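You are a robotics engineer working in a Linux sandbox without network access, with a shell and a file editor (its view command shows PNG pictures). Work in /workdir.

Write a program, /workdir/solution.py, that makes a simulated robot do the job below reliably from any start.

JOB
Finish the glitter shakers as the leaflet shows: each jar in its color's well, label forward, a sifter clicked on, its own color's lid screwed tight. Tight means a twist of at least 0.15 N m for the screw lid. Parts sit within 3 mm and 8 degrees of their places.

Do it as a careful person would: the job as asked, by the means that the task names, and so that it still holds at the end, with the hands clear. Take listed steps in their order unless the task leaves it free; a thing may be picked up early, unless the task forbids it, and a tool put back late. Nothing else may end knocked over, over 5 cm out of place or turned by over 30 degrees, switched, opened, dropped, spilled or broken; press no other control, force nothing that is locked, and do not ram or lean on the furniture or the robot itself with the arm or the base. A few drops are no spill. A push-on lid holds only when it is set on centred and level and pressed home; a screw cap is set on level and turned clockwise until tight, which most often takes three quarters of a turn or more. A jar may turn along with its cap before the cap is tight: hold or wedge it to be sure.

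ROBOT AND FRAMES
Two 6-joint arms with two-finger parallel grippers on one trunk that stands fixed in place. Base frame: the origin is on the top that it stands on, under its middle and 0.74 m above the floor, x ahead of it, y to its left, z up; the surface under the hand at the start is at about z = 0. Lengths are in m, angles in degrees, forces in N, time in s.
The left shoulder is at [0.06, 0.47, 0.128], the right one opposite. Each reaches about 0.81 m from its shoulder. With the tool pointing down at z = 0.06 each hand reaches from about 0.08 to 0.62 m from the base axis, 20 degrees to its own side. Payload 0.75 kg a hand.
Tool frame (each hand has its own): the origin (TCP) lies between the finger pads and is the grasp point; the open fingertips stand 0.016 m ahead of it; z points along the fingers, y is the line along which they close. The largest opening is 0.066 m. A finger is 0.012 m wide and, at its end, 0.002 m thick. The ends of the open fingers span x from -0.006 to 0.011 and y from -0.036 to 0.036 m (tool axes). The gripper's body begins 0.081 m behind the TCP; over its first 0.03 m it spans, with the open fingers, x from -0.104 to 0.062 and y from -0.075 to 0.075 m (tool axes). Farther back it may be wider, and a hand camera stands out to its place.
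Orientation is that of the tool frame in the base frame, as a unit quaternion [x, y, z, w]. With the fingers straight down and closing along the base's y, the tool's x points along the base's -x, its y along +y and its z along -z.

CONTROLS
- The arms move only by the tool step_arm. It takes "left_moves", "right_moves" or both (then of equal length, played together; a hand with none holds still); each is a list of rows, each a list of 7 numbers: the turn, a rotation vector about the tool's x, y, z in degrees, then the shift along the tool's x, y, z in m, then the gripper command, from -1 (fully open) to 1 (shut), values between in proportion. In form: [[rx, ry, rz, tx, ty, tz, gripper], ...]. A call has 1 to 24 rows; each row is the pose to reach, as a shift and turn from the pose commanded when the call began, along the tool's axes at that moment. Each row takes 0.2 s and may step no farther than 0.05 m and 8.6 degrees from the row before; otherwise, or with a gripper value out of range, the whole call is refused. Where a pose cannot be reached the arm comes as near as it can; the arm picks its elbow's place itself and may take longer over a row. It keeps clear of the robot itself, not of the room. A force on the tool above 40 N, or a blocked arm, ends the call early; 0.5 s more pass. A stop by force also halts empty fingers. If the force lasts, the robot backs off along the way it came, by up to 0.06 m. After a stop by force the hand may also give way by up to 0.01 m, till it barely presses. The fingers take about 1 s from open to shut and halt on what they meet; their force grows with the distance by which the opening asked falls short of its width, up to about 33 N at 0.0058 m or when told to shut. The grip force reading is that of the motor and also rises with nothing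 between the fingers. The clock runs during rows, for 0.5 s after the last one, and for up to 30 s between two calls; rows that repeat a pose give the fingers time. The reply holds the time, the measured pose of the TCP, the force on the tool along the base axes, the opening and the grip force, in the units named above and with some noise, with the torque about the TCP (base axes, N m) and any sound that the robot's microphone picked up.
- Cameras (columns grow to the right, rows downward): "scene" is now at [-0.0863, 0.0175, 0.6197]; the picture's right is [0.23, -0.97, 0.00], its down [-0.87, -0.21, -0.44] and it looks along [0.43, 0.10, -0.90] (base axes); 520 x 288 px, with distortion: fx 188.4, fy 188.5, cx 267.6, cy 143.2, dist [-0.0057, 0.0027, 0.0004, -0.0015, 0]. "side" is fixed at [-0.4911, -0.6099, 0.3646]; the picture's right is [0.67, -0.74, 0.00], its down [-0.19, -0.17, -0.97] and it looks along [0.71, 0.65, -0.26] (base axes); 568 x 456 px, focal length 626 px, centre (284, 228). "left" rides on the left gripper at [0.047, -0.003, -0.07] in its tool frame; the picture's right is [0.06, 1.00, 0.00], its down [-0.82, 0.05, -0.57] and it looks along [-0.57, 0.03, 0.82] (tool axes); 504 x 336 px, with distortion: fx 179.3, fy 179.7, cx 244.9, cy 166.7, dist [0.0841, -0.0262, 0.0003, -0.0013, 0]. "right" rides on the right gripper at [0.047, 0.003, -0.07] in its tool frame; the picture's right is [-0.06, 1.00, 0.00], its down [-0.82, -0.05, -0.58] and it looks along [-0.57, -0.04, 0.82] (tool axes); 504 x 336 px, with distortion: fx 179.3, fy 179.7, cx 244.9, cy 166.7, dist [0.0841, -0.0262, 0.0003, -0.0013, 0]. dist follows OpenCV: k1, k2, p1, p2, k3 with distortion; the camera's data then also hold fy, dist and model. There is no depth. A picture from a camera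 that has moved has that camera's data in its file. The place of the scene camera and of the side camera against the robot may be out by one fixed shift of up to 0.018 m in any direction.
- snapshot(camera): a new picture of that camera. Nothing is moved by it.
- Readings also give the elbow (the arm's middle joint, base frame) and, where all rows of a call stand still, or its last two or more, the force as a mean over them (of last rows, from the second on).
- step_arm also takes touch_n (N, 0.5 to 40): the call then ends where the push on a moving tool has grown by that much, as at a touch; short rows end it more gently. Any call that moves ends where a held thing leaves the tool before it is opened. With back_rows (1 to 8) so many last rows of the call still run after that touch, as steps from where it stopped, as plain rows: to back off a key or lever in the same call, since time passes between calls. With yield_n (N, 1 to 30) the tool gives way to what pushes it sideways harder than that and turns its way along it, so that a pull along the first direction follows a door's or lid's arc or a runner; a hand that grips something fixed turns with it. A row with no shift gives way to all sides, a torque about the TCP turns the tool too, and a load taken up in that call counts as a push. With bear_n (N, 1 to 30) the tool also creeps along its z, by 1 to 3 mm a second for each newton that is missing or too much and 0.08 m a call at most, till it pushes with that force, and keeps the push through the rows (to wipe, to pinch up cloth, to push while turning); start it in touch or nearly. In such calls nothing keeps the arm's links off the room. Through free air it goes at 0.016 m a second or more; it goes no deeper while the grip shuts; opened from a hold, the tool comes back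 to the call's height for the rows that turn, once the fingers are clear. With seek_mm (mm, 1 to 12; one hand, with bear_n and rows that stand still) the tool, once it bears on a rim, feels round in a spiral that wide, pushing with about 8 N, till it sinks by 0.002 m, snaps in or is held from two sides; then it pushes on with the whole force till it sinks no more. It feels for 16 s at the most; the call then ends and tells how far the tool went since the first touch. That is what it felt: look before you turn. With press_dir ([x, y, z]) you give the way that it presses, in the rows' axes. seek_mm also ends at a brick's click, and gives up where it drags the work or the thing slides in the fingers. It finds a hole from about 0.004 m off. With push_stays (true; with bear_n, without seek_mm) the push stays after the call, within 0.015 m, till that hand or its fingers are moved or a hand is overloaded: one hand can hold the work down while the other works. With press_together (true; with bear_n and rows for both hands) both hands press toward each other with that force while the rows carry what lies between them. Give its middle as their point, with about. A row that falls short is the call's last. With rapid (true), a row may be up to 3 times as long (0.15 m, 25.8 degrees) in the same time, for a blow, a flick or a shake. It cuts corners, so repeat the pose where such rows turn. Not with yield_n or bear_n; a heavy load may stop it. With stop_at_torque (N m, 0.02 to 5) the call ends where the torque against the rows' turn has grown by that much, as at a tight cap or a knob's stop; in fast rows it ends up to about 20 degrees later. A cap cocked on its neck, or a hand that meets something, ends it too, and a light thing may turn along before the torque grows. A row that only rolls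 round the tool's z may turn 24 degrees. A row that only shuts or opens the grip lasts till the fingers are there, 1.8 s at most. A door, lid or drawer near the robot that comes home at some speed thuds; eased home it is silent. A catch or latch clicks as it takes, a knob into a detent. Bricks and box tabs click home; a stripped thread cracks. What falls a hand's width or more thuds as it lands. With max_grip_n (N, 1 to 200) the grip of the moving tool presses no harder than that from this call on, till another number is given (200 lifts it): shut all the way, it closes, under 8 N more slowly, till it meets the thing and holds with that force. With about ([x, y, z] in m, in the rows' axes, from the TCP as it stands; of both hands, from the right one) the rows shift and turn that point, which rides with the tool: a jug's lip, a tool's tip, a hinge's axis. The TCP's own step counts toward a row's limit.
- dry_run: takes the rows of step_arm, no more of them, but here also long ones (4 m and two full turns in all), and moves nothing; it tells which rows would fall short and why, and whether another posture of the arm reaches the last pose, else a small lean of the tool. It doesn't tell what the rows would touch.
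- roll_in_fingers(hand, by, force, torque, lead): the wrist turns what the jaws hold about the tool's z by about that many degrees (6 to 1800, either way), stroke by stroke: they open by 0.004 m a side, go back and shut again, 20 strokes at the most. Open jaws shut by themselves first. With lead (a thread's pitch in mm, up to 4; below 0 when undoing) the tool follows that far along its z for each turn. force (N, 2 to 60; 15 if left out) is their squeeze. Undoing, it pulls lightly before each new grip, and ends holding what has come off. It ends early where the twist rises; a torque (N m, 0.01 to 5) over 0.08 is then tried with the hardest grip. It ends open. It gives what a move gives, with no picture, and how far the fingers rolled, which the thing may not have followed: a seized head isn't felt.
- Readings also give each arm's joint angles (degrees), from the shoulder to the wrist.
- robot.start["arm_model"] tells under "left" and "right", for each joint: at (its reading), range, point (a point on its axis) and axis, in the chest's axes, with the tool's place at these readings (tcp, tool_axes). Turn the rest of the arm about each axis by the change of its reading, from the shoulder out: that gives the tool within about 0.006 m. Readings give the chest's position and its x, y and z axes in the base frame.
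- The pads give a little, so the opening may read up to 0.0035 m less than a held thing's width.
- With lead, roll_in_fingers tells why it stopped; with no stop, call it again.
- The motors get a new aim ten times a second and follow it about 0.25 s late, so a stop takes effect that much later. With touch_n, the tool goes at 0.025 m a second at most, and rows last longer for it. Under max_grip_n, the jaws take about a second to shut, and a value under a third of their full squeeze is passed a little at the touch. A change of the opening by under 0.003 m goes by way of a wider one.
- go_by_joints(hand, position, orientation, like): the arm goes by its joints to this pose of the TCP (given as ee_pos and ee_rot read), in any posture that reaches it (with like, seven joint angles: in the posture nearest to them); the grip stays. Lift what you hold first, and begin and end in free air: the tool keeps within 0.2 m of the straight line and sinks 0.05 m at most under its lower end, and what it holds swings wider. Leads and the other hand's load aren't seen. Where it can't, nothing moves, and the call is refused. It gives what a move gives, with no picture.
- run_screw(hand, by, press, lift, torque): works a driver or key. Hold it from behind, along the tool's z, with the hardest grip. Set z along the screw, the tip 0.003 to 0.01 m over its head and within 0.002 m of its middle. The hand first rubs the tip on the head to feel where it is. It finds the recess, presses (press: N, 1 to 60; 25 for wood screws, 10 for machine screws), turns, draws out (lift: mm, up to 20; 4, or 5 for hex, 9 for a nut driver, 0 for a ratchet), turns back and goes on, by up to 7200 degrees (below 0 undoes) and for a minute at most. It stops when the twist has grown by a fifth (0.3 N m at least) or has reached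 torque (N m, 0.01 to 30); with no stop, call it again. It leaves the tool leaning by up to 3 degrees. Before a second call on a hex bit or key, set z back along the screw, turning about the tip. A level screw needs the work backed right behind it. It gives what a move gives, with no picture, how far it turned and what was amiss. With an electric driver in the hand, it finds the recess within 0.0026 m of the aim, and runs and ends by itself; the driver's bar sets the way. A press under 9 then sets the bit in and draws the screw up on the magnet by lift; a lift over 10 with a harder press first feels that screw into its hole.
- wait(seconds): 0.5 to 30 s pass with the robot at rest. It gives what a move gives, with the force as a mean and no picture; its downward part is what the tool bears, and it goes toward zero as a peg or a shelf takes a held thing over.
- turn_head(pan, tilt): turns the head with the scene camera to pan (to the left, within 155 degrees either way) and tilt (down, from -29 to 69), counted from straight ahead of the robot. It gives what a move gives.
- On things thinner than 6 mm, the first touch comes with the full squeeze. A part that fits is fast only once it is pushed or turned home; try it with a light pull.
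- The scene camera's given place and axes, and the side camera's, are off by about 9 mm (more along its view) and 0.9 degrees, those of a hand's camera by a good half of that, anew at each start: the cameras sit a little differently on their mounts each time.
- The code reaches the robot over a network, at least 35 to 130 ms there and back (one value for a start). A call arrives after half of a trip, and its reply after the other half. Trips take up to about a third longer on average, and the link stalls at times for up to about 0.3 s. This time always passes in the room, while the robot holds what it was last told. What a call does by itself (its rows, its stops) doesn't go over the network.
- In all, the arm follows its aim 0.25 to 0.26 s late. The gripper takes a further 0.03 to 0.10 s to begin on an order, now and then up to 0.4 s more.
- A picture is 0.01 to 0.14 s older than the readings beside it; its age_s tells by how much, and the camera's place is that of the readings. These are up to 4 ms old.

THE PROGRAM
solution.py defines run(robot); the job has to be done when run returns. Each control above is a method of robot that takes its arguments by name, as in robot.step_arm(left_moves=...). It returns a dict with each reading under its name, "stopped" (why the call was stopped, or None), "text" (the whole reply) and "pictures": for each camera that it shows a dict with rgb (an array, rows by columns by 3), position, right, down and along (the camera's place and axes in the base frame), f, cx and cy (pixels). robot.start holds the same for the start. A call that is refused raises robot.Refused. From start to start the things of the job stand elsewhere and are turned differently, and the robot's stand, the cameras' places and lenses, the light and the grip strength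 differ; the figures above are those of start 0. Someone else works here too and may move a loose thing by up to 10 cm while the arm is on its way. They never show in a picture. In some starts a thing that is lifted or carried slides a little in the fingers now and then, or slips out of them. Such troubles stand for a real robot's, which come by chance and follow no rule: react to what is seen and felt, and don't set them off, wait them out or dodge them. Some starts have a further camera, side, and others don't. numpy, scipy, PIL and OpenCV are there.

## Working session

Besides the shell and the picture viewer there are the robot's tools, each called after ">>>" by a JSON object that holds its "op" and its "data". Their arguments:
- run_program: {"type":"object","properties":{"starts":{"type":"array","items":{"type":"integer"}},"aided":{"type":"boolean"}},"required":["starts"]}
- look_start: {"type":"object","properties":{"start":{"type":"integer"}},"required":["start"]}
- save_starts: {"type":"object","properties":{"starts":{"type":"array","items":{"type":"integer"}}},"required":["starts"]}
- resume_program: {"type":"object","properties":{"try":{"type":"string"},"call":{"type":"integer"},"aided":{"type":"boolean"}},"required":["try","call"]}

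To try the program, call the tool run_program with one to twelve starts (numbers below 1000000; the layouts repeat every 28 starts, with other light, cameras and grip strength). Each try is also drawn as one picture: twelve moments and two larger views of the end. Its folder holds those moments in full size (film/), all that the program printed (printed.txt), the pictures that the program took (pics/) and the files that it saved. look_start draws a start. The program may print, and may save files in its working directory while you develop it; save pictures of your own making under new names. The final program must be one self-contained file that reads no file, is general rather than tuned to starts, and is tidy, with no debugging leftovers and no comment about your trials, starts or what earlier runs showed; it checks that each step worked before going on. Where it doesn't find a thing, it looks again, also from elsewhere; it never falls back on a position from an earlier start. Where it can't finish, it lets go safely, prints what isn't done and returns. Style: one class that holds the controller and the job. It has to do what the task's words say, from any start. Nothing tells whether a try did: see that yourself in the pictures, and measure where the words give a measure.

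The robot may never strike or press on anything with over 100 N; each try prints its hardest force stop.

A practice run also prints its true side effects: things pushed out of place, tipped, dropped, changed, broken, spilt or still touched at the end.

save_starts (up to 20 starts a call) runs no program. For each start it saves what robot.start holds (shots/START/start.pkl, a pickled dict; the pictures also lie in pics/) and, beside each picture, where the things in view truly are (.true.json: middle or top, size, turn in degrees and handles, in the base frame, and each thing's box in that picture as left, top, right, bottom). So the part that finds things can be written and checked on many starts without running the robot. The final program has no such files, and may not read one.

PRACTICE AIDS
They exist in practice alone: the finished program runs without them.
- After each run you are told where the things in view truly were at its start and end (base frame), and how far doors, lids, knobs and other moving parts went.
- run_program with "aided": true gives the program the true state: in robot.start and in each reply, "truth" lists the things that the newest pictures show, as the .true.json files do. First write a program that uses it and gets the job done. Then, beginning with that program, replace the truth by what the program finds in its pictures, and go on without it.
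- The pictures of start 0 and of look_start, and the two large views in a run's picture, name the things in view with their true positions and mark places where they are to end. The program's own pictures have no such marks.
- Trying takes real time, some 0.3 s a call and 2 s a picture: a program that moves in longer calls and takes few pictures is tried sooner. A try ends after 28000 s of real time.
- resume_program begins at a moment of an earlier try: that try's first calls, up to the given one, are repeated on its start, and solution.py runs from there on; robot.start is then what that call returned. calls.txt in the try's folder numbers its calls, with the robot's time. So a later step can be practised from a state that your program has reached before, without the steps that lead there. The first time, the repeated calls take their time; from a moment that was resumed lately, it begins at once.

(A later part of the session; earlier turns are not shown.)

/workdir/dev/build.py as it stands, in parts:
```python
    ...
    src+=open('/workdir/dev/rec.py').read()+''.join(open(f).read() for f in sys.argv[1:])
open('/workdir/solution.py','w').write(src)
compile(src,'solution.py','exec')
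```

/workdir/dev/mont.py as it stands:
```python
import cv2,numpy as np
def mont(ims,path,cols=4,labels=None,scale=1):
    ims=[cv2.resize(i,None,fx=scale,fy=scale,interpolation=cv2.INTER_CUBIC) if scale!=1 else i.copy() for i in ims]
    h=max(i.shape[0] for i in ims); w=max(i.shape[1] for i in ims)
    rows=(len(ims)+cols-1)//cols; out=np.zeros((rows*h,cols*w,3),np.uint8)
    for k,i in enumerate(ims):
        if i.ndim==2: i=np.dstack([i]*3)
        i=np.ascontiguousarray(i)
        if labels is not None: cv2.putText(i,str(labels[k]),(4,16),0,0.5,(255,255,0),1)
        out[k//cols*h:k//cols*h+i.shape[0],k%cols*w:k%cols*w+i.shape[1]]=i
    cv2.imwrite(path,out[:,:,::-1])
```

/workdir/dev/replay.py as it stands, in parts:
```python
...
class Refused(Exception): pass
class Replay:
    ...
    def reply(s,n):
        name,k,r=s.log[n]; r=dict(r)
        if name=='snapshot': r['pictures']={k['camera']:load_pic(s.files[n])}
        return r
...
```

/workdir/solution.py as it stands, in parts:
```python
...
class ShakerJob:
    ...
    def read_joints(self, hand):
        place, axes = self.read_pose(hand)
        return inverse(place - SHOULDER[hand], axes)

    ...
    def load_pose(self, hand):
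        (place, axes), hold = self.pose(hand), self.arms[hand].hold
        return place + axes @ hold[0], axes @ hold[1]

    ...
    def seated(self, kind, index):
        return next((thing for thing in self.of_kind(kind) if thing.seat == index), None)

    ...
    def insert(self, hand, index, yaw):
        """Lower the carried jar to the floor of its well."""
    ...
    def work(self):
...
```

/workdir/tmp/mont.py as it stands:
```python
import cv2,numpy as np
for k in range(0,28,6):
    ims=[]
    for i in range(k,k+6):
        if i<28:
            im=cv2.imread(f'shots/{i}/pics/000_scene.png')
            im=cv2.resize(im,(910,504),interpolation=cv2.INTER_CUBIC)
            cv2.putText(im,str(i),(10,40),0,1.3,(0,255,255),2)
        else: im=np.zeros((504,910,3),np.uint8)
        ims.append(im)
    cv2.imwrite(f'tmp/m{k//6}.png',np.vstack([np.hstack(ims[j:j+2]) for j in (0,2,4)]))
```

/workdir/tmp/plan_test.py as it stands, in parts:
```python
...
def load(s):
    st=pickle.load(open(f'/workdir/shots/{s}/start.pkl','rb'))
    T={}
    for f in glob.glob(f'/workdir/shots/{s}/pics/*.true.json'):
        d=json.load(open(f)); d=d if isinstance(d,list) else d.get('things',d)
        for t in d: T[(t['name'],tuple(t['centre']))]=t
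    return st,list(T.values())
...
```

```bash
cd /workdir && for s in 86 87 88 93 98 100 102 103 104 109 110 111; do echo == $s; grep -h -E "TRUE|TROUBLE" runs/011_start$s/out.txt | cut -c1-150; done
```

```text
== 86
#85 144s   TRUE jar left off [4.98 0.22] gap 6 tilt 1 yaw 0.0 load [-2.35  0.13  5.4 ]
#86 145s TROUBLE the pink jar didn't go into its well
#117 182s TROUBLE the jar slipped out of the fingers
#167 247s   TRUE jar left off [ 1.39 -0.97] gap 6 tilt 0 yaw -2.0000000000000027 load [-0.92  0.09 -0.62]
#213 318s   TRUE jar right off [ 2.01 -0.58] gap 4 tilt 1 yaw -4.999999999999995 load [-1.38  0.29 -1.59]
#260 392s   TRUE jar right off [ 1.02 -0.1 ] gap 8 tilt 0 yaw -2.0000000000000027 load [-2.12  0.16  0.22]
#291 434s   TRUE jar left off [1.96 1.16] gap 2 tilt 1 yaw 0.0 load [0.1  0.1  0.36]
#318 465s   TRUE sifter left off [4.24 1.41] gap 6 tilt 0 yaw  load [-1.39 -0.09  0.81]
#323 469s TROUBLE the sifter didn't click onto the pink jar
#362 515s   TRUE sifter left off [2.83 1.41] gap 7 tilt 0 yaw  load [-0.95 -0.01  5.74]
#367 520s TROUBLE the sifter didn't click onto the pink jar
#378 539s TROUBLE the sifter slipped out of the fingers
#411 586s   TRUE sifter left off [ 1. -0.] gap -2 tilt 1 yaw  load [-0.18 -0.09 -0.96]
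#440 625s   TRUE sifter right off [-0.87  0.5 ] gap 7 tilt 0 yaw  load [ 0.6   0.51 -0.28]
#462 651s   TRUE sifter right off [ 1.41 -1.41] gap 8 tilt 0 yaw  load [-0.69  0.59  0.34]
#467 656s TROUBLE the sifter didn't click onto the purple jar
#506 704s   TRUE sifter right off [ 2.12 -2.12] gap 7 tilt 1 yaw  load [-0.01  0.66  0.66]
#511 708s TROUBLE the sifter didn't click onto the purple jar
    if len(s.notes) > MOST_TROUBLES: raise SystemError('too many troubles')
== 87
#87 154s   TRUE jar left off [ 0. -1.] gap 4 tilt 1 yaw 0.9999999999999887 load [-0.09  0.42  3.03]
#116 189s   TRUE jar left off [ 1. -2.] gap 5 tilt 0 yaw 0.0 load [0.49 0.75 1.39]
#143 217s   TRUE jar left off [ 1. -1.] gap 5 tilt 1 yaw 0.0 load [-0.41  0.57 -1.12]
#192 288s   TRUE jar right off [ 0. -0.] gap 6 tilt 0 yaw -0.9999999999999887 load [-0.88  0.34 -0.24]
#220 318s   TRUE sifter right off [-1.87 -1.23] gap 9 tilt 1 yaw  load [-0.    0.34  0.35]
#249 358s   TRUE sifter left off [ 1.41 -0.  ] gap 6 tilt 0 yaw  load [-0.34  0.78  0.22]
#292 427s   TRUE sifter left off [ 0.5  -0.87] gap 6 tilt 0 yaw  load [-0.92  0.71  1.06]
#345 504s   TRUE sifter left off [ 1.37 -0.37] gap 7 tilt 0 yaw  load [-0.39  0.78 -0.23]
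#368 531s   TRUE lid left off [ 1.41 -0.  ] gap 5 tilt 0 yaw  load [ 0.9   0.73 -0.63]
#421 615s   TRUE lid left off [ 1.37 -0.37] gap 5 tilt 0 yaw  load [-0.21  0.83 -1.03]
#422 615s TROUBLE the green lid didn't go onto its jar
#458 660s   TRUE lid left off [ 1.87 -1.23] gap 5 tilt 0 yaw  load [-0.27  0.76 -0.22]
#526 784s   TRUE lid left off [ 0.5  -0.87] gap 4 tilt 0 yaw  load [-0.34  0.65 -0.53]
#606 903s   TRUE lid right off [-0.37  1.37] gap 6 tilt 0 yaw  load [0.25 0.33 0.13]
#607 904s TROUBLE the purple lid didn't go onto its jar
#664 965s   TRUE lid right off [0.5  0.87] gap 5 tilt 0 yaw  load [ 1.44  0.29 -1.48]
== 88
#82 142s   TRUE jar left off [ 1.13 -2.43] gap 5 tilt 1 yaw -2.0000000000000027 load [0.25 0.7  0.68]
#107 172s   TRUE jar left off [ 0.19 -3.31] gap 7 tilt 1 yaw -2.0000000000000027 load [-0.33  0.77  0.11]
#133 206s   TRUE jar left off [-1.85 -1.82] gap 7 tilt 0 yaw 0.0 load [0. 0. 0.]
#158 236s   TRUE jar left off [-2.71  0.77] gap 6 tilt 0 yaw 0.0 load [0. 0. 0.]
#184 273s   TRUE sifter right off [-1.67  1.48] gap 9 tilt 0 yaw  load [ 0.56 -0.1   0.2 ]
#212 303s   TRUE sifter right off [-2.19 -0.45] gap 7 tilt 0 yaw  load [ 1.09 -0.01  1.1 ]
#254 366s   TRUE sifter left off [0.71 0.71] gap 7 tilt 0 yaw  load [0. 0. 0.]
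#309 448s   TRUE sifter left off [ 1.37 -0.37] gap 8 tilt 1 yaw  load [-1.88  0.93 -0.29]
#339 477s   TRUE lid left off [ 0.13 -2.23] gap 3 tilt 1 yaw  load [0.74 0.61 3.4 ]
#395 573s   TRUE lid right off [-1.67  1.48] gap 8 tilt 1 yaw  load [-0.04 -0.05 -0.24]
#468 697s   TRUE lid left off [ 1.   -1.73] gap 6 tilt 0 yaw  load [-0.23  0.84 -1.28]
#539 827s   TRUE lid left off [ 1.48 -1.67] gap 6 tilt 0 yaw  load [ 0.4   0.84 -0.71]
#540 828s TROUBLE the purple lid didn't go onto its jar
#601 897s   TRUE lid left off [ 1.48 -1.67] gap 7 tilt 1 yaw  load [-0.96  0.87 -1.52]
== 93
#80 132s   TRUE jar left off [-0.52 -2.08] gap 6 tilt 0 yaw 0.9999999999999887 load [-0.28  0.52  0.45]
#101 160s   TRUE jar left off [-1.66 -0.44] gap 5 tilt 0 yaw -2.9999999999999916 load [-0.09  0.36  0.28]
#127 196s   TRUE jar left off [-1.99  0.17] gap 6 tilt 0 yaw -0.9999999999999887 load [-0.21  0.27  0.41]
#137 211s TROUBLE the jar isn't where it was
#196 287s   TRUE jar left off [ 0.18 -1.25] gap 7 tilt 1 yaw 0.0 load [0.52 0.48 1.21]
#242 356s   TRUE sifter left off [-0.37 -1.37] gap 8 tilt 0 yaw  load [ 0.12  0.76 -0.05]
#292 425s   TRUE sifter left off [-0.71 -1.22] gap 6 tilt 0 yaw  load [ 1.67  0.6  -0.58]
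#340 494s   TRUE sifter left off [-0.87 -0.5 ] gap 6 tilt 0 yaw  load [ 0.89  0.63 -0.27]
#393 567s   TRUE sifter left off [ 0.5  -0.87] gap 7 tilt 1 yaw  load [-0.75  0.61 -0.85]
#426 596s   TRUE lid left off [-0.87 -0.5 ] gap 6 tilt 0 yaw  load [ 0.25  0.7  -1.02]
#427 597s TROUBLE the white lid didn't go onto its jar
#464 640s   TRUE lid left off [-1.23 -1.87] gap 4 tilt 0 yaw  load [ 0.22  0.66 -1.14]
#538 764s   TRUE lid left off [ 0.5  -0.87] gap 6 tilt 1 yaw  load [ 1.22  0.44 -1.58]
#615 888s   TRUE lid left off [-0.37 -1.37] gap 5 tilt 0 yaw  load [ 1.35  0.63 -1.98]
#652 961s TROUBLE the lid isn't where it was
#709 1039s   TRUE lid left off [ 1.48 -1.67] gap 5 tilt 1 yaw  load [ 1.12  0.57 -1.61]
#710 1040s TROUBLE the purple lid didn't go onto its jar
#743 1080s   TRUE lid left off [-0.45 -2.19] gap 4 tilt 0 yaw  load [ 1.47  0.48 -1.61]
#744 1080s TROUBLE the purple lid didn't go onto its jar
#782 1124s   TRUE lid left off [ 2.45 -1.41] gap 4 tilt 0 yaw  load [ 1.27  0.56 -1.45]
== 98
#82 136s   TRUE jar left off [-1.01 -0.6 ] gap 5 tilt 0 yaw -2.9999999999999916 load [ 1.59 -0.64 -0.96]
#110 173s   TRUE jar left off [2.02 0.31] gap 6 tilt 0 yaw 2.0000000000000027 load [0. 0. 0.]
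#111 174s TROUBLE the green jar didn't go into its well
#152 230s   TRUE jar left off [1.05 1.34] gap 4 tilt 0 yaw 0.9999999999999887 load [-0.04 -0.67 -1.12]
#203 289s   TRUE jar left off [-1.98  0.17] gap 6 tilt 0 yaw 2.0000000000000027 load [0. 0. 0.]
#204 290s TROUBLE the pink jar didn't go into its well
#281 392s   TRUE jar right off [-0.01 -0.88] gap 6 tilt 1 yaw -2.9999999999999916 load [ 0.01 -0.2   0.69]
#303 425s   TRUE jar left off [-1.01 -0.86] gap 6 tilt 0 yaw 0.0 load [0. 0. 0.]
#328 450s   TRUE sifter left off [-1.37  0.37] gap 6 tilt 0 yaw  load [ 0.68 -1.19  0.07]
#350 471s   TRUE sifter left off [-0.87 -0.5 ] gap 8 tilt 0 yaw  load [ 0.94 -0.86  1.75]
#375 504s   TRUE sifter right off [ 1.73 -1.  ] gap 8 tilt 1 yaw  load [-1.71 -0.49  1.59]
#394 522s TROUBLE the sifter slipped out of the fingers
#425 562s   TRUE sifter right off [1.22 0.71] gap 8 tilt 0 yaw  load [-0.74 -0.6   0.82]
#450 587s   TRUE lid right off [-0.  0.] gap 6 tilt 0 yaw  load [ 0.04 -0.51  0.03]
#495 660s TROUBLE the fingers met something on their way down to the lid
#538 708s   TRUE lid right off [-0.5  -0.87] gap 5 tilt 0 yaw  load [-2.1  -0.72  2.57]
#611 826s   TRUE lid left off [-0.  0.] gap 7 tilt 0 yaw  load [ 0.67 -0.24  0.68]
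#648 898s TROUBLE the lid isn't where it was
#688 948s   TRUE lid right off [-0.37  1.37] gap 5 tilt 0 yaw  load [ 0.9  -0.61  0.18]
== 100
#72 128s   TRUE jar left off [1.01 0.99] gap 6 tilt 0 yaw 0.0 load [0. 0. 0.]
#100 159s   TRUE jar left off [1.01 0.99] gap 7 tilt 0 yaw -2.9999999999999916 load [0. 0. 0.]
#121 186s   TRUE jar left off [1.01 0.99] gap 5 tilt 1 yaw 0.0 load [-0.22  0.7  -0.37]
#145 216s   TRUE jar left off [-0.03 -2.  ] gap 6 tilt 0 yaw 0.0 load [-0.28  0.66 -0.55]
#171 254s   TRUE sifter right off [-1.22 -0.71] gap 8 tilt 0 yaw  load [ 0.24  0.51 -0.33]
#217 320s   TRUE sifter left off [1.23 1.87] gap 7 tilt 0 yaw  load [-1.99  0.85 -0.21]
#267 396s   TRUE sifter left off [ 1.41 -0.  ] gap 8 tilt 0 yaw  load [-1.96  0.88  1.25]
#317 480s   TRUE sifter left off [0.87 0.5 ] gap 6 tilt 0 yaw  load [-1.54  0.92  1.09]
#343 508s   TRUE lid left off [0.87 0.5 ] gap 5 tilt 0 yaw  load [-0.54  0.85 -1.13]
#397 607s   TRUE lid right off [-1.22 -0.71] gap 5 tilt 0 yaw  load [ 0.39  0.55 -1.38]
#471 733s   TRUE lid left off [0.71 0.71] gap 6 tilt 0 yaw  load [-1.29  1.02 -0.72]
#551 872s   TRUE lid left off [ 0.5  -0.87] gap 5 tilt 0 yaw  load [-0.81  0.77  0.59]
== 102
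#77 133s   TRUE jar left off [ 1.53 -0.11] gap 5 tilt 1 yaw 0.0 load [ 0.09  0.25 -0.65]
#100 158s   TRUE jar left off [-0.3   1.65] gap 6 tilt 0 yaw -0.9999999999999887 load [ 0.03  0.25 -0.43]
#122 185s   TRUE jar left off [-0.88 -0.34] gap 6 tilt 0 yaw 0.9999999999999887 load [-2.23  0.33 -1.05]
#146 212s   TRUE jar left off [ 0.3  -1.64] gap 6 tilt 1 yaw 2.0000000000000027 load [-2.46  0.58 -1.2 ]
#172 240s   TRUE sifter left off [0.71 1.22] gap 8 tilt 0 yaw  load [-0.92  0.36  1.49]
#219 309s   TRUE sifter left off [1.23 1.87] gap 7 tilt 0 yaw  load [-2.89  0.45  1.69]
#277 390s   TRUE sifter left off [1.73 1.  ] gap 9 tilt 0 yaw  load [-1.69  0.32  1.65]
#328 464s   TRUE sifter left off [-0.    1.41] gap 6 tilt 0 yaw  load [-1.44  0.38  1.26]
#354 489s   TRUE lid left off [1.73 1.  ] gap 6 tilt 1 yaw  load [-1.16  0.28 -0.93]
#428 614s   TRUE lid left off [-0.71  0.71] gap 4 tilt 1 yaw  load [-0.98  0.28 -0.24]
#508 748s   TRUE lid left off [0.87 0.5 ] gap 6 tilt 0 yaw  load [-1.55  0.32  0.45]
#589 880s   TRUE lid left off [0.97 0.26] gap 7 tilt 0 yaw  load [-1.78  0.21  0.67]
== 103
#78 137s   TRUE jar left off [-0.01  2.  ] gap 4 tilt 0 yaw 0.0 load [-0.7  -0.41 -0.78]
#101 163s   TRUE jar left off [1. 1.] gap 5 tilt 0 yaw -2.0000000000000027 load [0. 0. 0.]
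#130 195s   TRUE jar left off [ 4. -0.] gap 6 tilt 0 yaw 0.0 load [-0.1  -0.47 -0.65]
#155 224s   TRUE jar left off [-0.  1.] gap 4 tilt 0 yaw 0.0 load [ 1.18 -0.12 -2.05]
#180 250s   TRUE sifter left off [-0.13  2.23] gap 6 tilt 0 yaw  load [ 0.22 -0.68  0.88]
#206 283s   TRUE sifter right off [-0.26 -0.97] gap 9 tilt 0 yaw  load [-1.44  0.13  0.75]
#231 307s   TRUE sifter right off [ 0.45 -2.19] gap 6 tilt 0 yaw  load [-0.87  0.09  0.39]
#275 368s   TRUE sifter left off [-0.52  1.93] gap 6 tilt 0 yaw  load [ 0.75 -0.76 -0.69]
#299 391s   TRUE lid left off [-1.22  0.71] gap 8 tilt 1 yaw  load [ 0.43 -0.49 -2.23]
#350 471s   TRUE lid left off [-1.48  1.67] gap 6 tilt 0 yaw  load [ 1.37 -0.19  0.43]
#405 567s   TRUE lid right off [-0.52 -1.93] gap 6 tilt 0 yaw  load [-1.11  0.27 -0.52]
#480 686s   TRUE lid left off [-0.5   0.87] gap 5 tilt 0 yaw  load [ 0.25 -0.48 -1.01]
== 104
#75 125s   TRUE jar left off [1.92 0.3 ] gap 6 tilt 0 yaw 0.9999999999999887 load [-1.83  0.15 -0.16]
#99 154s   TRUE jar left off [-1.05  0.71] gap 6 tilt 0 yaw 0.0 load [0. 0. 0.]
#126 184s   TRUE jar left off [ 2.04 -0.68] gap 7 tilt 0 yaw 0.0 load [-3.    0.39  0.34]
#154 216s   TRUE jar left off [ 2.07 -0.17] gap 6 tilt 0 yaw 0.0 load [-2.86  0.37  0.79]
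#182 243s   TRUE sifter left off [ 1.22 -0.71] gap 9 tilt 1 yaw  load [-1.64  0.56  0.82]
#206 274s TROUBLE something is in the way of the sifter
#219 298s TROUBLE something is in the way of the sifter
#232 322s TROUBLE something is in the way of the sifter
#246 346s TROUBLE something is in the way of the sifter
#248 349s TROUBLE the sifter slipped out of the fingers
#302 422s   TRUE sifter left off [ 2. -1.] gap 6 tilt 1 yaw  load [-0.65  0.67  1.15]
== 109
#74 129s   TRUE jar right off [0.38 0.84] gap 6 tilt 0 yaw 4.000000000000005 load [0. 0. 0.]
#100 162s   TRUE jar left off [1.16 0.3 ] gap 6 tilt 0 yaw 0.0 load [-0.23  0.18 -2.31]
#130 197s   TRUE jar left off [ 1.85 -2.2 ] gap 5 tilt 1 yaw -2.9999999999999916 load [-1.64  0.71 -0.34]
#131 198s TROUBLE the white jar didn't go into its well
#177 274s   TRUE jar right off [0.99 0.84] gap 1 tilt 0 yaw -0.9999999999999887 load [-0.68  0.78 -0.61]
#224 352s   TRUE jar right off [ 0.94 -0.16] gap 6 tilt 0 yaw -0.9999999999999887 load [ 0.47  1.13 -0.92]
#249 379s   TRUE sifter right off [-1.41 -1.41] gap 7 tilt 0 yaw  load [ 0.97  0.94 -0.01]
#273 403s   TRUE sifter right off [-1.37 -0.37] gap 6 tilt 0 yaw  load [ 0.04  0.79 -1.03]
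#288 416s TROUBLE the fingers met something on their way down to the sifter
#339 477s   TRUE sifter right off [-1.37 -0.37] gap 4 tilt 0 yaw  load [ 1.01  0.96 -0.92]
#388 542s   TRUE sifter left off [0.37 1.37] gap 7 tilt 0 yaw  load [-1.66  0.62 -0.28]
#419 581s   TRUE lid right off [-0.71 -0.71] gap 6 tilt 0 yaw  load [ 1.47  0.8  -0.54]
#472 666s   TRUE lid right off [-0.5  -0.87] gap 5 tilt 1 yaw  load [ 0.46  0.92 -1.05]
#475 669s TROUBLE the green lid didn't go onto its jar
#511 714s   TRUE lid right off [-1.37 -0.37] gap 6 tilt 0 yaw  load [ 1.59  0.73 -1.01]
#512 715s TROUBLE the green lid didn't go onto its jar
#546 764s   TRUE lid right off [-1.37 -0.37] gap 5 tilt 0 yaw  load [-0.36  0.72 -0.12]
#547 764s TROUBLE the white lid didn't go onto its jar
#586 812s   TRUE lid right off [-1.37 -0.37] gap 4 tilt 1 yaw  load [ 0.36  0.82 -0.75]
#587 812s TROUBLE the white lid didn't go onto its jar
#641 895s   TRUE lid left off [-0.  0.] gap 6 tilt 0 yaw  load [-1.46  0.53 -1.49]
#693 985s   TRUE lid right off [ 0.87 -0.5 ] gap 4 tilt 0 yaw  load [ 2.02  0.99 -1.82]
#747 1067s   TRUE lid right off [ 0.37 -1.37] gap 6 tilt 0 yaw  load [1.22 0.85 0.03]
== 110
#79 135s   TRUE jar right off [-1.07  0.18] gap 6 tilt 1 yaw -2.0000000000000027 load [ 0.4  -0.37 -1.26]
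#106 171s   TRUE jar left off [-0.21 -0.99] gap 9 tilt 0 yaw 0.9999999999999887 load [ 0.27 -0.32  0.36]
#124 193s TROUBLE something is in the way of the jar
#137 217s TROUBLE something is in the way of the jar
#150 239s TROUBLE something is in the way of the jar
#163 262s TROUBLE something is in the way of the jar
#176 284s TROUBLE something is in the way of the jar
#189 308s TROUBLE something is in the way of the jar
#202 330s TROUBLE something is in the way of the jar
    if len(s.notes) > MOST_TROUBLES: raise SystemError('too many troubles')
== 111
#81 143s   TRUE jar left off [-0.63 -0.01] gap 4 tilt 0 yaw 4.999999999999995 load [-0.28  0.51 -0.72]
#109 173s   TRUE jar left off [0.98 0.4 ] gap 6 tilt 0 yaw 0.0 load [ 0.8   0.76 -0.2 ]
#137 196s TROUBLE the fingers didn't get a good hold of the jar
#191 277s   TRUE jar right off [-0.96 -1.14] gap 9 tilt 0 yaw 0.9999999999999887 load [0.21 0.45 0.03]
#236 325s   TRUE jar left off [2.99 0.97] gap 4 tilt 1 yaw -6.000000000000008 load [0. 0. 0.]
#262 352s   TRUE sifter left off [-0.  0.] gap 9 tilt 1 yaw  load [-1.95  0.86  1.11]
#289 385s   TRUE sifter right off [-1.73  1.  ] gap 7 tilt 0 yaw  load [1.58 0.68 0.03]
#313 408s   TRUE sifter right off [-0.13 -2.23] gap 8 tilt 0 yaw  load [2.24 0.68 0.48]
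#318 412s TROUBLE the sifter didn't click onto the green jar
#353 452s   TRUE sifter right off [ 0.73 -2.73] gap 7 tilt 0 yaw  load [1.1  0.79 0.31]
#358 456s TROUBLE the sifter didn't click onto the green jar
#417 538s   TRUE sifter left off [2.12 0.71] gap 7 tilt 0 yaw  load [-2.01  0.9   0.21]
#446 574s   TRUE sifter right off [ 1.23 -1.87] gap 8 tilt 1 yaw  load [-0.2   0.54  0.56]
#451 578s TROUBLE the sifter didn't click onto the green jar
#487 619s   TRUE sifter right off [-1.5 -2.6] gap 7 tilt 1 yaw  load [0.67 0.56 1.24]
#492 623s TROUBLE the sifter didn't click onto the green jar
#541 675s   TRUE sifter right off [-0.  0.] gap 7 tilt 0 yaw  load [0.81 0.71 0.39]
#570 708s   TRUE lid right off [-0.13 -2.23] gap 5 tilt 1 yaw  load [ 0.26  0.71 -0.45]
#571 709s TROUBLE the green lid didn't go onto its jar
#609 752s   TRUE lid right off [-1.   -1.73] gap 6 tilt 0 yaw  load [ 1.02  0.34 -0.4 ]
#610 753s TROUBLE the green lid didn't go onto its jar
    if len(s.notes) > MOST_TROUBLES: raise SystemError('too many troubles')
```

```bash
cd /workdir && cat dev/held.py dev/rec.py dev/replay.py; ls runs/011_start111 | head -30; du -sh runs; df -h . | tail -1
```

```text
"""Views of run 010 at see_load/locate moments with the model state of the checkpoint before."""
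import sys,re; sys.path.insert(0,'/workdir/dev')
exec(open('/workdir/dev/lib.py').read())
from replay import *
from mont import mont
np.set_printoptions(precision=2, suppress=True, linewidth=200)
def moment(R,n,after=False):
    fs=sorted(glob.glob(R.run+'/state*.pkl')); f=[f for f in fs if int(f[-8:-4])<n][-1] if not after else ([f for f in fs if int(f[-8:-4])>=n] or fs[-1:])[0]
    J=ShakerJob(R); vars(J).update(pickle.load(open(f,'rb')))
    for name,k,r in R.log[:n]:
        if not isinstance(r,str) and 'left_ee_pos' in r: J.state=r
    R.n=n-1; return J,J.picture(R.log[n-1][1]['camera'])
def truth_at(R,n): return R.log[n-1][2].get('truth') or []
def crop(v,pts,centre,half=60,scale=4,cols=((255,0,0),(0,255,0),(255,255,0))):
    c=np.round(project(v,centre)).astype(int); M=np.array([[scale,0,(half-c[0])*scale],[0,scale,(half-c[1])*scale]],float)
    im=cv2.warpAffine(v.smooth,M,(2*half*scale,)*2,flags=cv2.INTER_CUBIC); im=np.clip(im*230/np.percentile(im,92),0,255).astype(np.uint8)
    for P,col in zip(pts,cols):
        for p in project(v,P)@M[:,:2].T+M[:,2]: cv2.circle(im,tuple(p.round().astype(int).tolist()),1,col,-1)
    return im
def events(R,pat):
    kind=None; out=[]
    for l in open(R.run+'/out.txt'):
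        m=re.search(r'TAKE (\w{3})\w* (\w+) for \w+ gap \d+ h ([\d.]+)',l)
        if m: kind={'jar':'jar','sif':'sifter','lid':'lid'}[m[1]]; h=float(m[3])/1000
        if re.search(pat,l) and kind: out.append((int(l[1:].split()[0]),kind,h,l))
    return out


import pickle, traceback, time
np.set_printoptions(precision=2, suppress=True, linewidth=200)
class Rec:
    def __init__(s, robot):
        s.r = robot; s.start = robot.start; s.Refused = robot.Refused; s.log = []; s.truth = robot.start.get('truth')
    def __getattr__(s, name):
        def f(**k):
            try: r = getattr(s.r, name)(**k)
            except s.Refused as e:
                s.log.append((name, k, str(e))); print('REFUSED', len(s.log), name, e); raise
            s.log.append((name, k, {a: b for a, b in r.items() if a != 'pictures'}))
            if r.get('truth'): s.truth = r['truth']
            if r.get('stopped'): print('   #%d stopped:' % len(s.log), r['stopped'])
            return r
        return f
    def save(s, **more):
        st = {a: b for a, b in s.start.items() if a != 'pictures'}
        pickle.dump(dict(start=st, log=s.log, **more), open('log.pkl', 'wb'))
"""Offline robot that replays a run's log; pictures come from its folder."""
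import pickle,glob,json,sys
import numpy as np
from PIL import Image
def load_pic(f):
    d=json.load(open(f[:-4]+'.json')); d['rgb']=np.array(Image.open(f).convert('RGB')); return d
class Refused(Exception): pass
class Replay:
    Refused=Refused
    def __init__(s,run):
        run=glob.glob(f'/workdir/runs/{run}')[0]; s.run=run
        s.L=pickle.load(open(f'{run}/log.pkl','rb')); s.log=s.L['log']; s.n=0
        fs=[f for f in sorted(glob.glob(f'{run}/pics/*.png'),key=lambda f:int(f.split('/')[-1].split('_')[0])) if '/000_' not in f]
        s.files=dict(zip([n for n,l in enumerate(s.log) if l[0]=='snapshot'],fs))
        s.start=dict(s.L['start']); s.start['pictures']={h:load_pic(f'{run}/pics/000_{h}.png') for h in('left','right','scene')}
    def reply(s,n):
        name,k,r=s.log[n]; r=dict(r)
        if name=='snapshot': r['pictures']={k['camera']:load_pic(s.files[n])}
        return r
    def snapshot(s,camera): return s.reply(s.n)
    def views(s,J,upto=10**9,first=0):
        out=[]
        for n,(name,k,r) in enumerate(s.log[:upto]):
            if isinstance(r,str): continue
            if 'left_ee_pos' in r: J.state=r
            if name=='snapshot' and n>=first: s.n=n; v=J.picture(k['camera']); v.n=n+1; out.append(v)
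        return out
    def truth(s):
        T={}
        lay=int(s.run.split('start')[-1])%28
        srcs=[json.load(open(f)) for f in glob.glob(f'/workdir/shots/{lay}/pics/*.true.json')]
        srcs=[j['things'] if isinstance(j,dict) else j for j in srcs]+[r.get('truth') or [] for _,_,r in s.log[:58] if not isinstance(r,str)]
        for j in srcs:
            for t in j:
                if 'size' in t and not any(k[0]==t['name'] and np.linalg.norm(np.array(k[1])-t['centre'])<.01 for k in T): T[(t['name'],tuple(t['centre']))]=t
        return list(T.values())
calls.txt
film
film.png
log.pkl
out.txt
pics
printed.txt
solution.py
state0056.pkl
state0059.pkl
state0063.pkl
state0087.pkl
state0115.pkl
state0151.pkl
state0170.pkl
state0197.pkl
state0242.pkl
state0269.pkl
state0297.pkl
state0335.pkl
state0375.pkl
state0391.pkl
state0424.pkl
state0468.pkl
state0509.pkl
state0528.pkl
state0549.pkl
state0588.pkl
1006M	runs
/dev/vda        252G  2.7G   79G   4% /
```

```bash
cd /workdir && grep -h "OVER" runs/011_start{87,100,103}/out.txt | cut -c1-120; grep -h -B8 "TIGHT" runs/011_start100/out.txt | cut -c1-170 | head -40
```

```text
#706 1038s   OVER well 3 1.5 0.4 Tz 0.13 Fz 10.5 [162.0, -91.0, -90.0] 
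#707 1039s   OVER well 3 3.0 1.6 Tz 0.19 Fz 10.2 [161.0, -92.0, -90.0] 
#708 1040s   OVER well 3 4.5 3.0 Tz 0.20 Fz 9.8 [160.0, -93.0, -90.0] 
#709 1042s   OVER well 3 6.0 3.8 Tz 0.31 Fz 10.6 [159.0, -94.0, -90.0] 
#710 1043s   OVER well 3 7.5 4.5 Tz 0.45 Fz 7.9 [159.0, -94.0, -90.0] 
#711 1045s   OVER well 3 9.0 5.6 Tz 0.55 Fz 7.5 [159.0, -94.0, -90.0] 
#712 1046s   OVER well 3 10.5 6.4 Tz 0.63 Fz 6.7 [159.0, -94.0, -90.0] 
#593 945s   OVER well 1 1.5 0.9 Tz 0.09 Fz 10.7 [176.0, -91.0, -90.0] 
#594 946s   OVER well 1 3.0 2.3 Tz 0.13 Fz 10.3 [174.0, -92.0, -90.0] 
#595 948s   OVER well 1 4.5 3.9 Tz 0.15 Fz 9.8 [172.0, -94.0, -90.0] 
#596 949s   OVER well 1 6.0 4.2 Tz 0.26 Fz 9.8 [172.0, -94.0, -90.0] 
#597 951s   OVER well 1 7.5 4.6 Tz 0.51 Fz 7.9 [172.0, -95.0, -90.0] 
#598 952s   OVER well 1 9.0 5.6 Tz 0.54 Fz 7.8 [172.0, -95.0, -90.0] 
#599 954s   OVER well 1 10.5 7.4 Tz 0.50 Fz 7.6 [172.0, -95.0, -90.0] 
#600 955s   OVER well 1 12.0 9.4 Tz 0.47 Fz 7.2 [172.0, -95.0, -90.0] 
#601 957s   OVER well 1 13.5 11.1 Tz 0.43 Fz 6.5 [172.0, -94.0, -90.0] 
#602 958s   OVER well 1 15.0 12.6 Tz 0.39 Fz 7.7 [172.0, -94.0, -90.0] 
#603 960s   OVER well 1 16.5 14.6 Tz 0.37 Fz 8.9 [172.0, -94.0, -90.0] 
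#604 961s   OVER well 1 18.0 16.4 Tz 0.31 Fz 8.3 [172.0, -94.0, -90.0] 
#605 962s   OVER well 1 19.5 18.2 Tz 0.31 Fz 6.4 [172.0, -94.0, -90.0] 
#606 964s   OVER well 1 21.0 19.8 Tz 0.23 Fz 10.0 [172.0, -94.0, -90.0] 
#607 965s   OVER well 1 22.5 21.4 Tz 0.22 Fz 6.1 [172.0, -94.0, -90.0] 
#522 755s   OVER well 0 1.5 0.7 Tz 0.18 Fz 11.7 [21.0, -93.0, -90.0] 
#523 756s   OVER well 0 3.0 1.3 Tz 0.29 Fz 15.0 [21.0, -94.0, -90.0] 
#524 758s   OVER well 0 4.5 2.3 Tz 0.42 Fz 11.9 [20.0, -95.0, -90.0] 
#525 759s   OVER well 0 6.0 2.5 Tz 0.48 Fz 14.6 [20.0, -95.0, -90.0] 
#526 760s   OVER well 0 7.5 3.6 Tz 0.60 Fz 13.7 [20.0, -95.0, -90.0] 
#527 762s   OVER well 0 9.0 4.7 Tz 0.65 Fz 8.9 [20.0, -95.0, -90.0] 
#361 544s   roll -327 got -326.5 z 105.2 T [-0.01 -0.06  0.04] F [-1.   0.7 -0.4] gap 51.8  
#364 547s   shut True 40.9 gf 26
#366 553s   roll 82 got 81.4 z 104.6 T [0.18 0.16 0.07] F [-1.2 -0.4  9.5] gap 40.9  
#367 558s   roll 82 got 81.9 z 103.7 T [0.02 0.08 0.05] F [0.3 0.5 9.5] gap 40.9  
   #368 stopped: stopped in row 15 (left hand): the torque grew by the amount asked; the commanded pose is now the measured one
#368 563s   roll 82 got 50.0 z 103.2 T [-0.06 -0.08  0.06] F [-0.9  0.3  3.5] gap 40.9 STOP 
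   #371 stopped: stopped in row 3 (left hand): the torque grew by the amount asked; the commanded pose is now the measured one
#371 566s   roll 57 got 1.3 z 103.1 T [-0.09 -0.06 -0.04] F [-0.1 -0.1  2.5] gap 40.9 STOP 
#374 569s   TIGHT after 542 {'name': 'screw lid', 'centre': [0.28, 0.064, 0.091], 'size': [0.043, 0.043, 0.021], 'yaw': 90.0, 'tilt': 0, 'foot_top_z': [0.081, 0.102]} {'n
--
#414 644s   roll -328 got -327.5 z 102.1 T [-0.08  0.04 -0.02] F [1.8 2.3 0.5] gap 51.4  
#420 650s   shut True 41.6 gf 27
#422 655s   roll 82 got 81.4 z 100.6 T [-0.2   0.1   0.03] F [-1.5 -2.1 13.3] gap 41.3  
#423 660s   roll 82 got 82.4 z 99.9 T [-0.14 -0.01 -0.01] F [-0.9 -1.8  8.9] gap 41.3  
   #424 stopped: stopped in row 18 (right hand): the torque grew by the amount asked; the commanded pose is now the measured one
#424 666s   roll 82 got 61.9 z 99.2 T [ 0.09 -0.04 -0.07] F [-0.8 -0.5  0.4] gap 40.6 STOP 
   #427 stopped: stopped in row 3 (right hand): the torque grew by the amount asked; the commanded pose is now the measured one
#427 669s   roll 51 got 2.0 z 99.4 T [ 0.08 -0.07  0.  ] F [-0.5 -1.5  0.9] gap 40.6 STOP 
#430 672s   TIGHT after 556 {'name': 'screw lid', 'centre': [0.28, -0.008, 0.091], 'size': [0.043, 0.043, 0.021], 'yaw': 51.0, 'tilt': 0, 'foot_top_z': [0.081, 0.102]} {'
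--
#488 769s   roll -329 got -328.2 z 103.3 T [0.03 0.06 0.04] F [-0.3 -1.9  0.7] gap 51.8  
#493 774s   shut True 41.6 gf 27
#495 779s   roll 82 got 81.2 z 101.9 T [0.05 0.16 0.05] F [-0.9 -1.3  7.1] gap 41.6  
#496 784s   roll 82 got 82.5 z 101.3 T [0.01 0.11 0.01] F [-0.1 -1.4  6.5] gap 41.6  
   #497 stopped: stopped in row 15 (left hand): the torque grew by the amount asked; the commanded pose is now the measured one
#497 789s   roll 82 got 52.0 z 100.6 T [-0.08 -0.08  0.02] F [-0.6  0.8  0.9] gap 41.6 STOP 
   #500 stopped: stopped in row 3 (left hand): the torque grew by the amount asked; the commanded pose is now the measured one
#500 792s   roll 56 got 0.7 z 100.1 T [-0.1  -0.07 -0.01] F [-0.8 -0.7  0.5] gap 41.6 STOP 
#503 795s   TIGHT after 545 {'name': 'screw lid', 'centre': [0.28, 0.208, 0.091], 'size': [0.043, 0.043, 0.021], 'yaw': 135.0, 'tilt': 0, 'foot_top_z': [0.081, 0.102]} {'
--
#572 911s   roll -329 got -328.5 z 103.9 T [ 0.04  0.04 -0.02] F [ 0.6 -1.2 -0.4] gap 52.2  
#575 914s   shut True 40.9 gf 27
#577 920s   roll 82 got 81.3 z 102.4 T [0.1  0.19 0.04] F [-0.2 -0.7  9.1] gap 40.9  
#578 925s   roll 82 got 81.8 z 101.9 T [0.   0.05 0.06] F [-1.1  0.6  5. ] gap 40.9  
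   #579 stopped: stopped in row 16 (left hand): the torque grew by the amount asked; the commanded pose is now the measured one
#579 930s   roll 82 got 56.5 z 101.1 T [-0.02 -0.05 -0.01] F [-0.6  0.4  1.8] gap 40.6 STOP 
   #582 stopped: stopped in row 3 (left hand): the torque grew by the amount asked; the commanded pose is now the measured one
#582 933s   roll 54 got 1.4 z 101.0 T [-0.04 -0.04 -0.03] F [0.6 0.4 2. ] gap 40.6 STOP 
#585 936s   TIGHT after 549 {'name': 'screw lid', 'centre': [0.28, 0.136, 0.091], 'size': [0.043, 0.043, 0.021], 'yaw': 173.0, 'tilt': 0, 'foot_top_z': [0.081, 0.102]} {'
```

```bash
cd /workdir && export OMP_NUM_THREADS=1 && cat > dev/full.py <<'E'
"""Replay a whole traced run with its own code; keep the state at each line_up."""
import sys,os,io,copy,contextlib; sys.path.insert(0,'/workdir/dev')
from replay import *
class Seq(Replay):
    def __getattr__(s,name):
        if name.startswith('_'): raise AttributeError(name)
        def f(**k):
            if s.n>=len(s.log): raise SystemError('end')
            nm,kk,r=s.log[s.n]
            if nm!=name: raise SystemError('diverged at %d'%s.n)
            s.n+=1
            if isinstance(r,str): raise Refused(r)
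            r=s.reply(s.n-1)
            if r.get('truth'): s.tr=r['truth']
            return r
        return f
    def snapshot(s,**k): return s.__getattr__('snapshot')(**k)
for run in sys.argv[1:]:
    R=Seq(run); G={}; exec(open(R.run+'/solution.py').read(),G); out=[]
    class J2(G['ShakerJob']):
        def see_load(s,view):
            arm=s.arms[view.name]; s.ev=dict(run=run,n=R.n,file=R.files[R.n-1],hand=view.name,kind=arm.load.kind,hold0=arm.hold,errors0=s.errors.copy(),reading=view.reading,gap=view.gap,truth0=R.tr,mount=arm.mount,things0=copy.deepcopy(s.things))
            super().see_load(view); s.ev['hold']=arm.hold
        def line_up(s,hand,index,yaw):
            r=super().line_up(hand,index,yaw); k=s.arms[hand].load.kind
            under=s.caddy if k=='jar' else s.seated('jar' if k=='sifter' else 'sifter',index)
            out.append(dict(s.ev,index=index,errors=s.errors.copy(),under=copy.deepcopy(under),caddy=copy.deepcopy(s.caddy),truth=R.tr,joints=s.read_joints(hand),n1=R.n,goal=r,retry=G['RETRIES'][(s.placings[k,index]-1)%6],load=s.load_pose(hand)))
            return r
    J=J2(R)
    with contextlib.redirect_stdout(io.StringIO()):
        try: J.work(); msg='ok'
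        except SystemError as e: msg=str(e)
    print(run,msg,R.n,len(R.log),len(out),flush=True)
    pickle.dump(dict(events=out,errors=J.errors,sightings=J.sightings,marks=J.marks),open(R.run+'/lineups.pkl','wb'))
E
time (python3 dev/full.py 011_start{86,87,88,93,98,100} & python3 dev/full.py 011_start{102,103,104,109,110,111}; wait)
```

```text
011_start102 ok 622 642 12
011_start86 end 511 511 11
011_start103 ok 513 531 12
011_start87 ok 696 717 14
011_start88 ok 631 647 13
011_start93 ok 813 828 15
011_start98 ok 725 752 14
011_start100 ok 585 612 12
011_start104 ok 622 623 6
011_start109 ok 778 797 17
011_start110 end 202 202 2
011_start111 end 610 610 14
real	7m42.906s
user	11m13.114s
sys	0m3.052s
```

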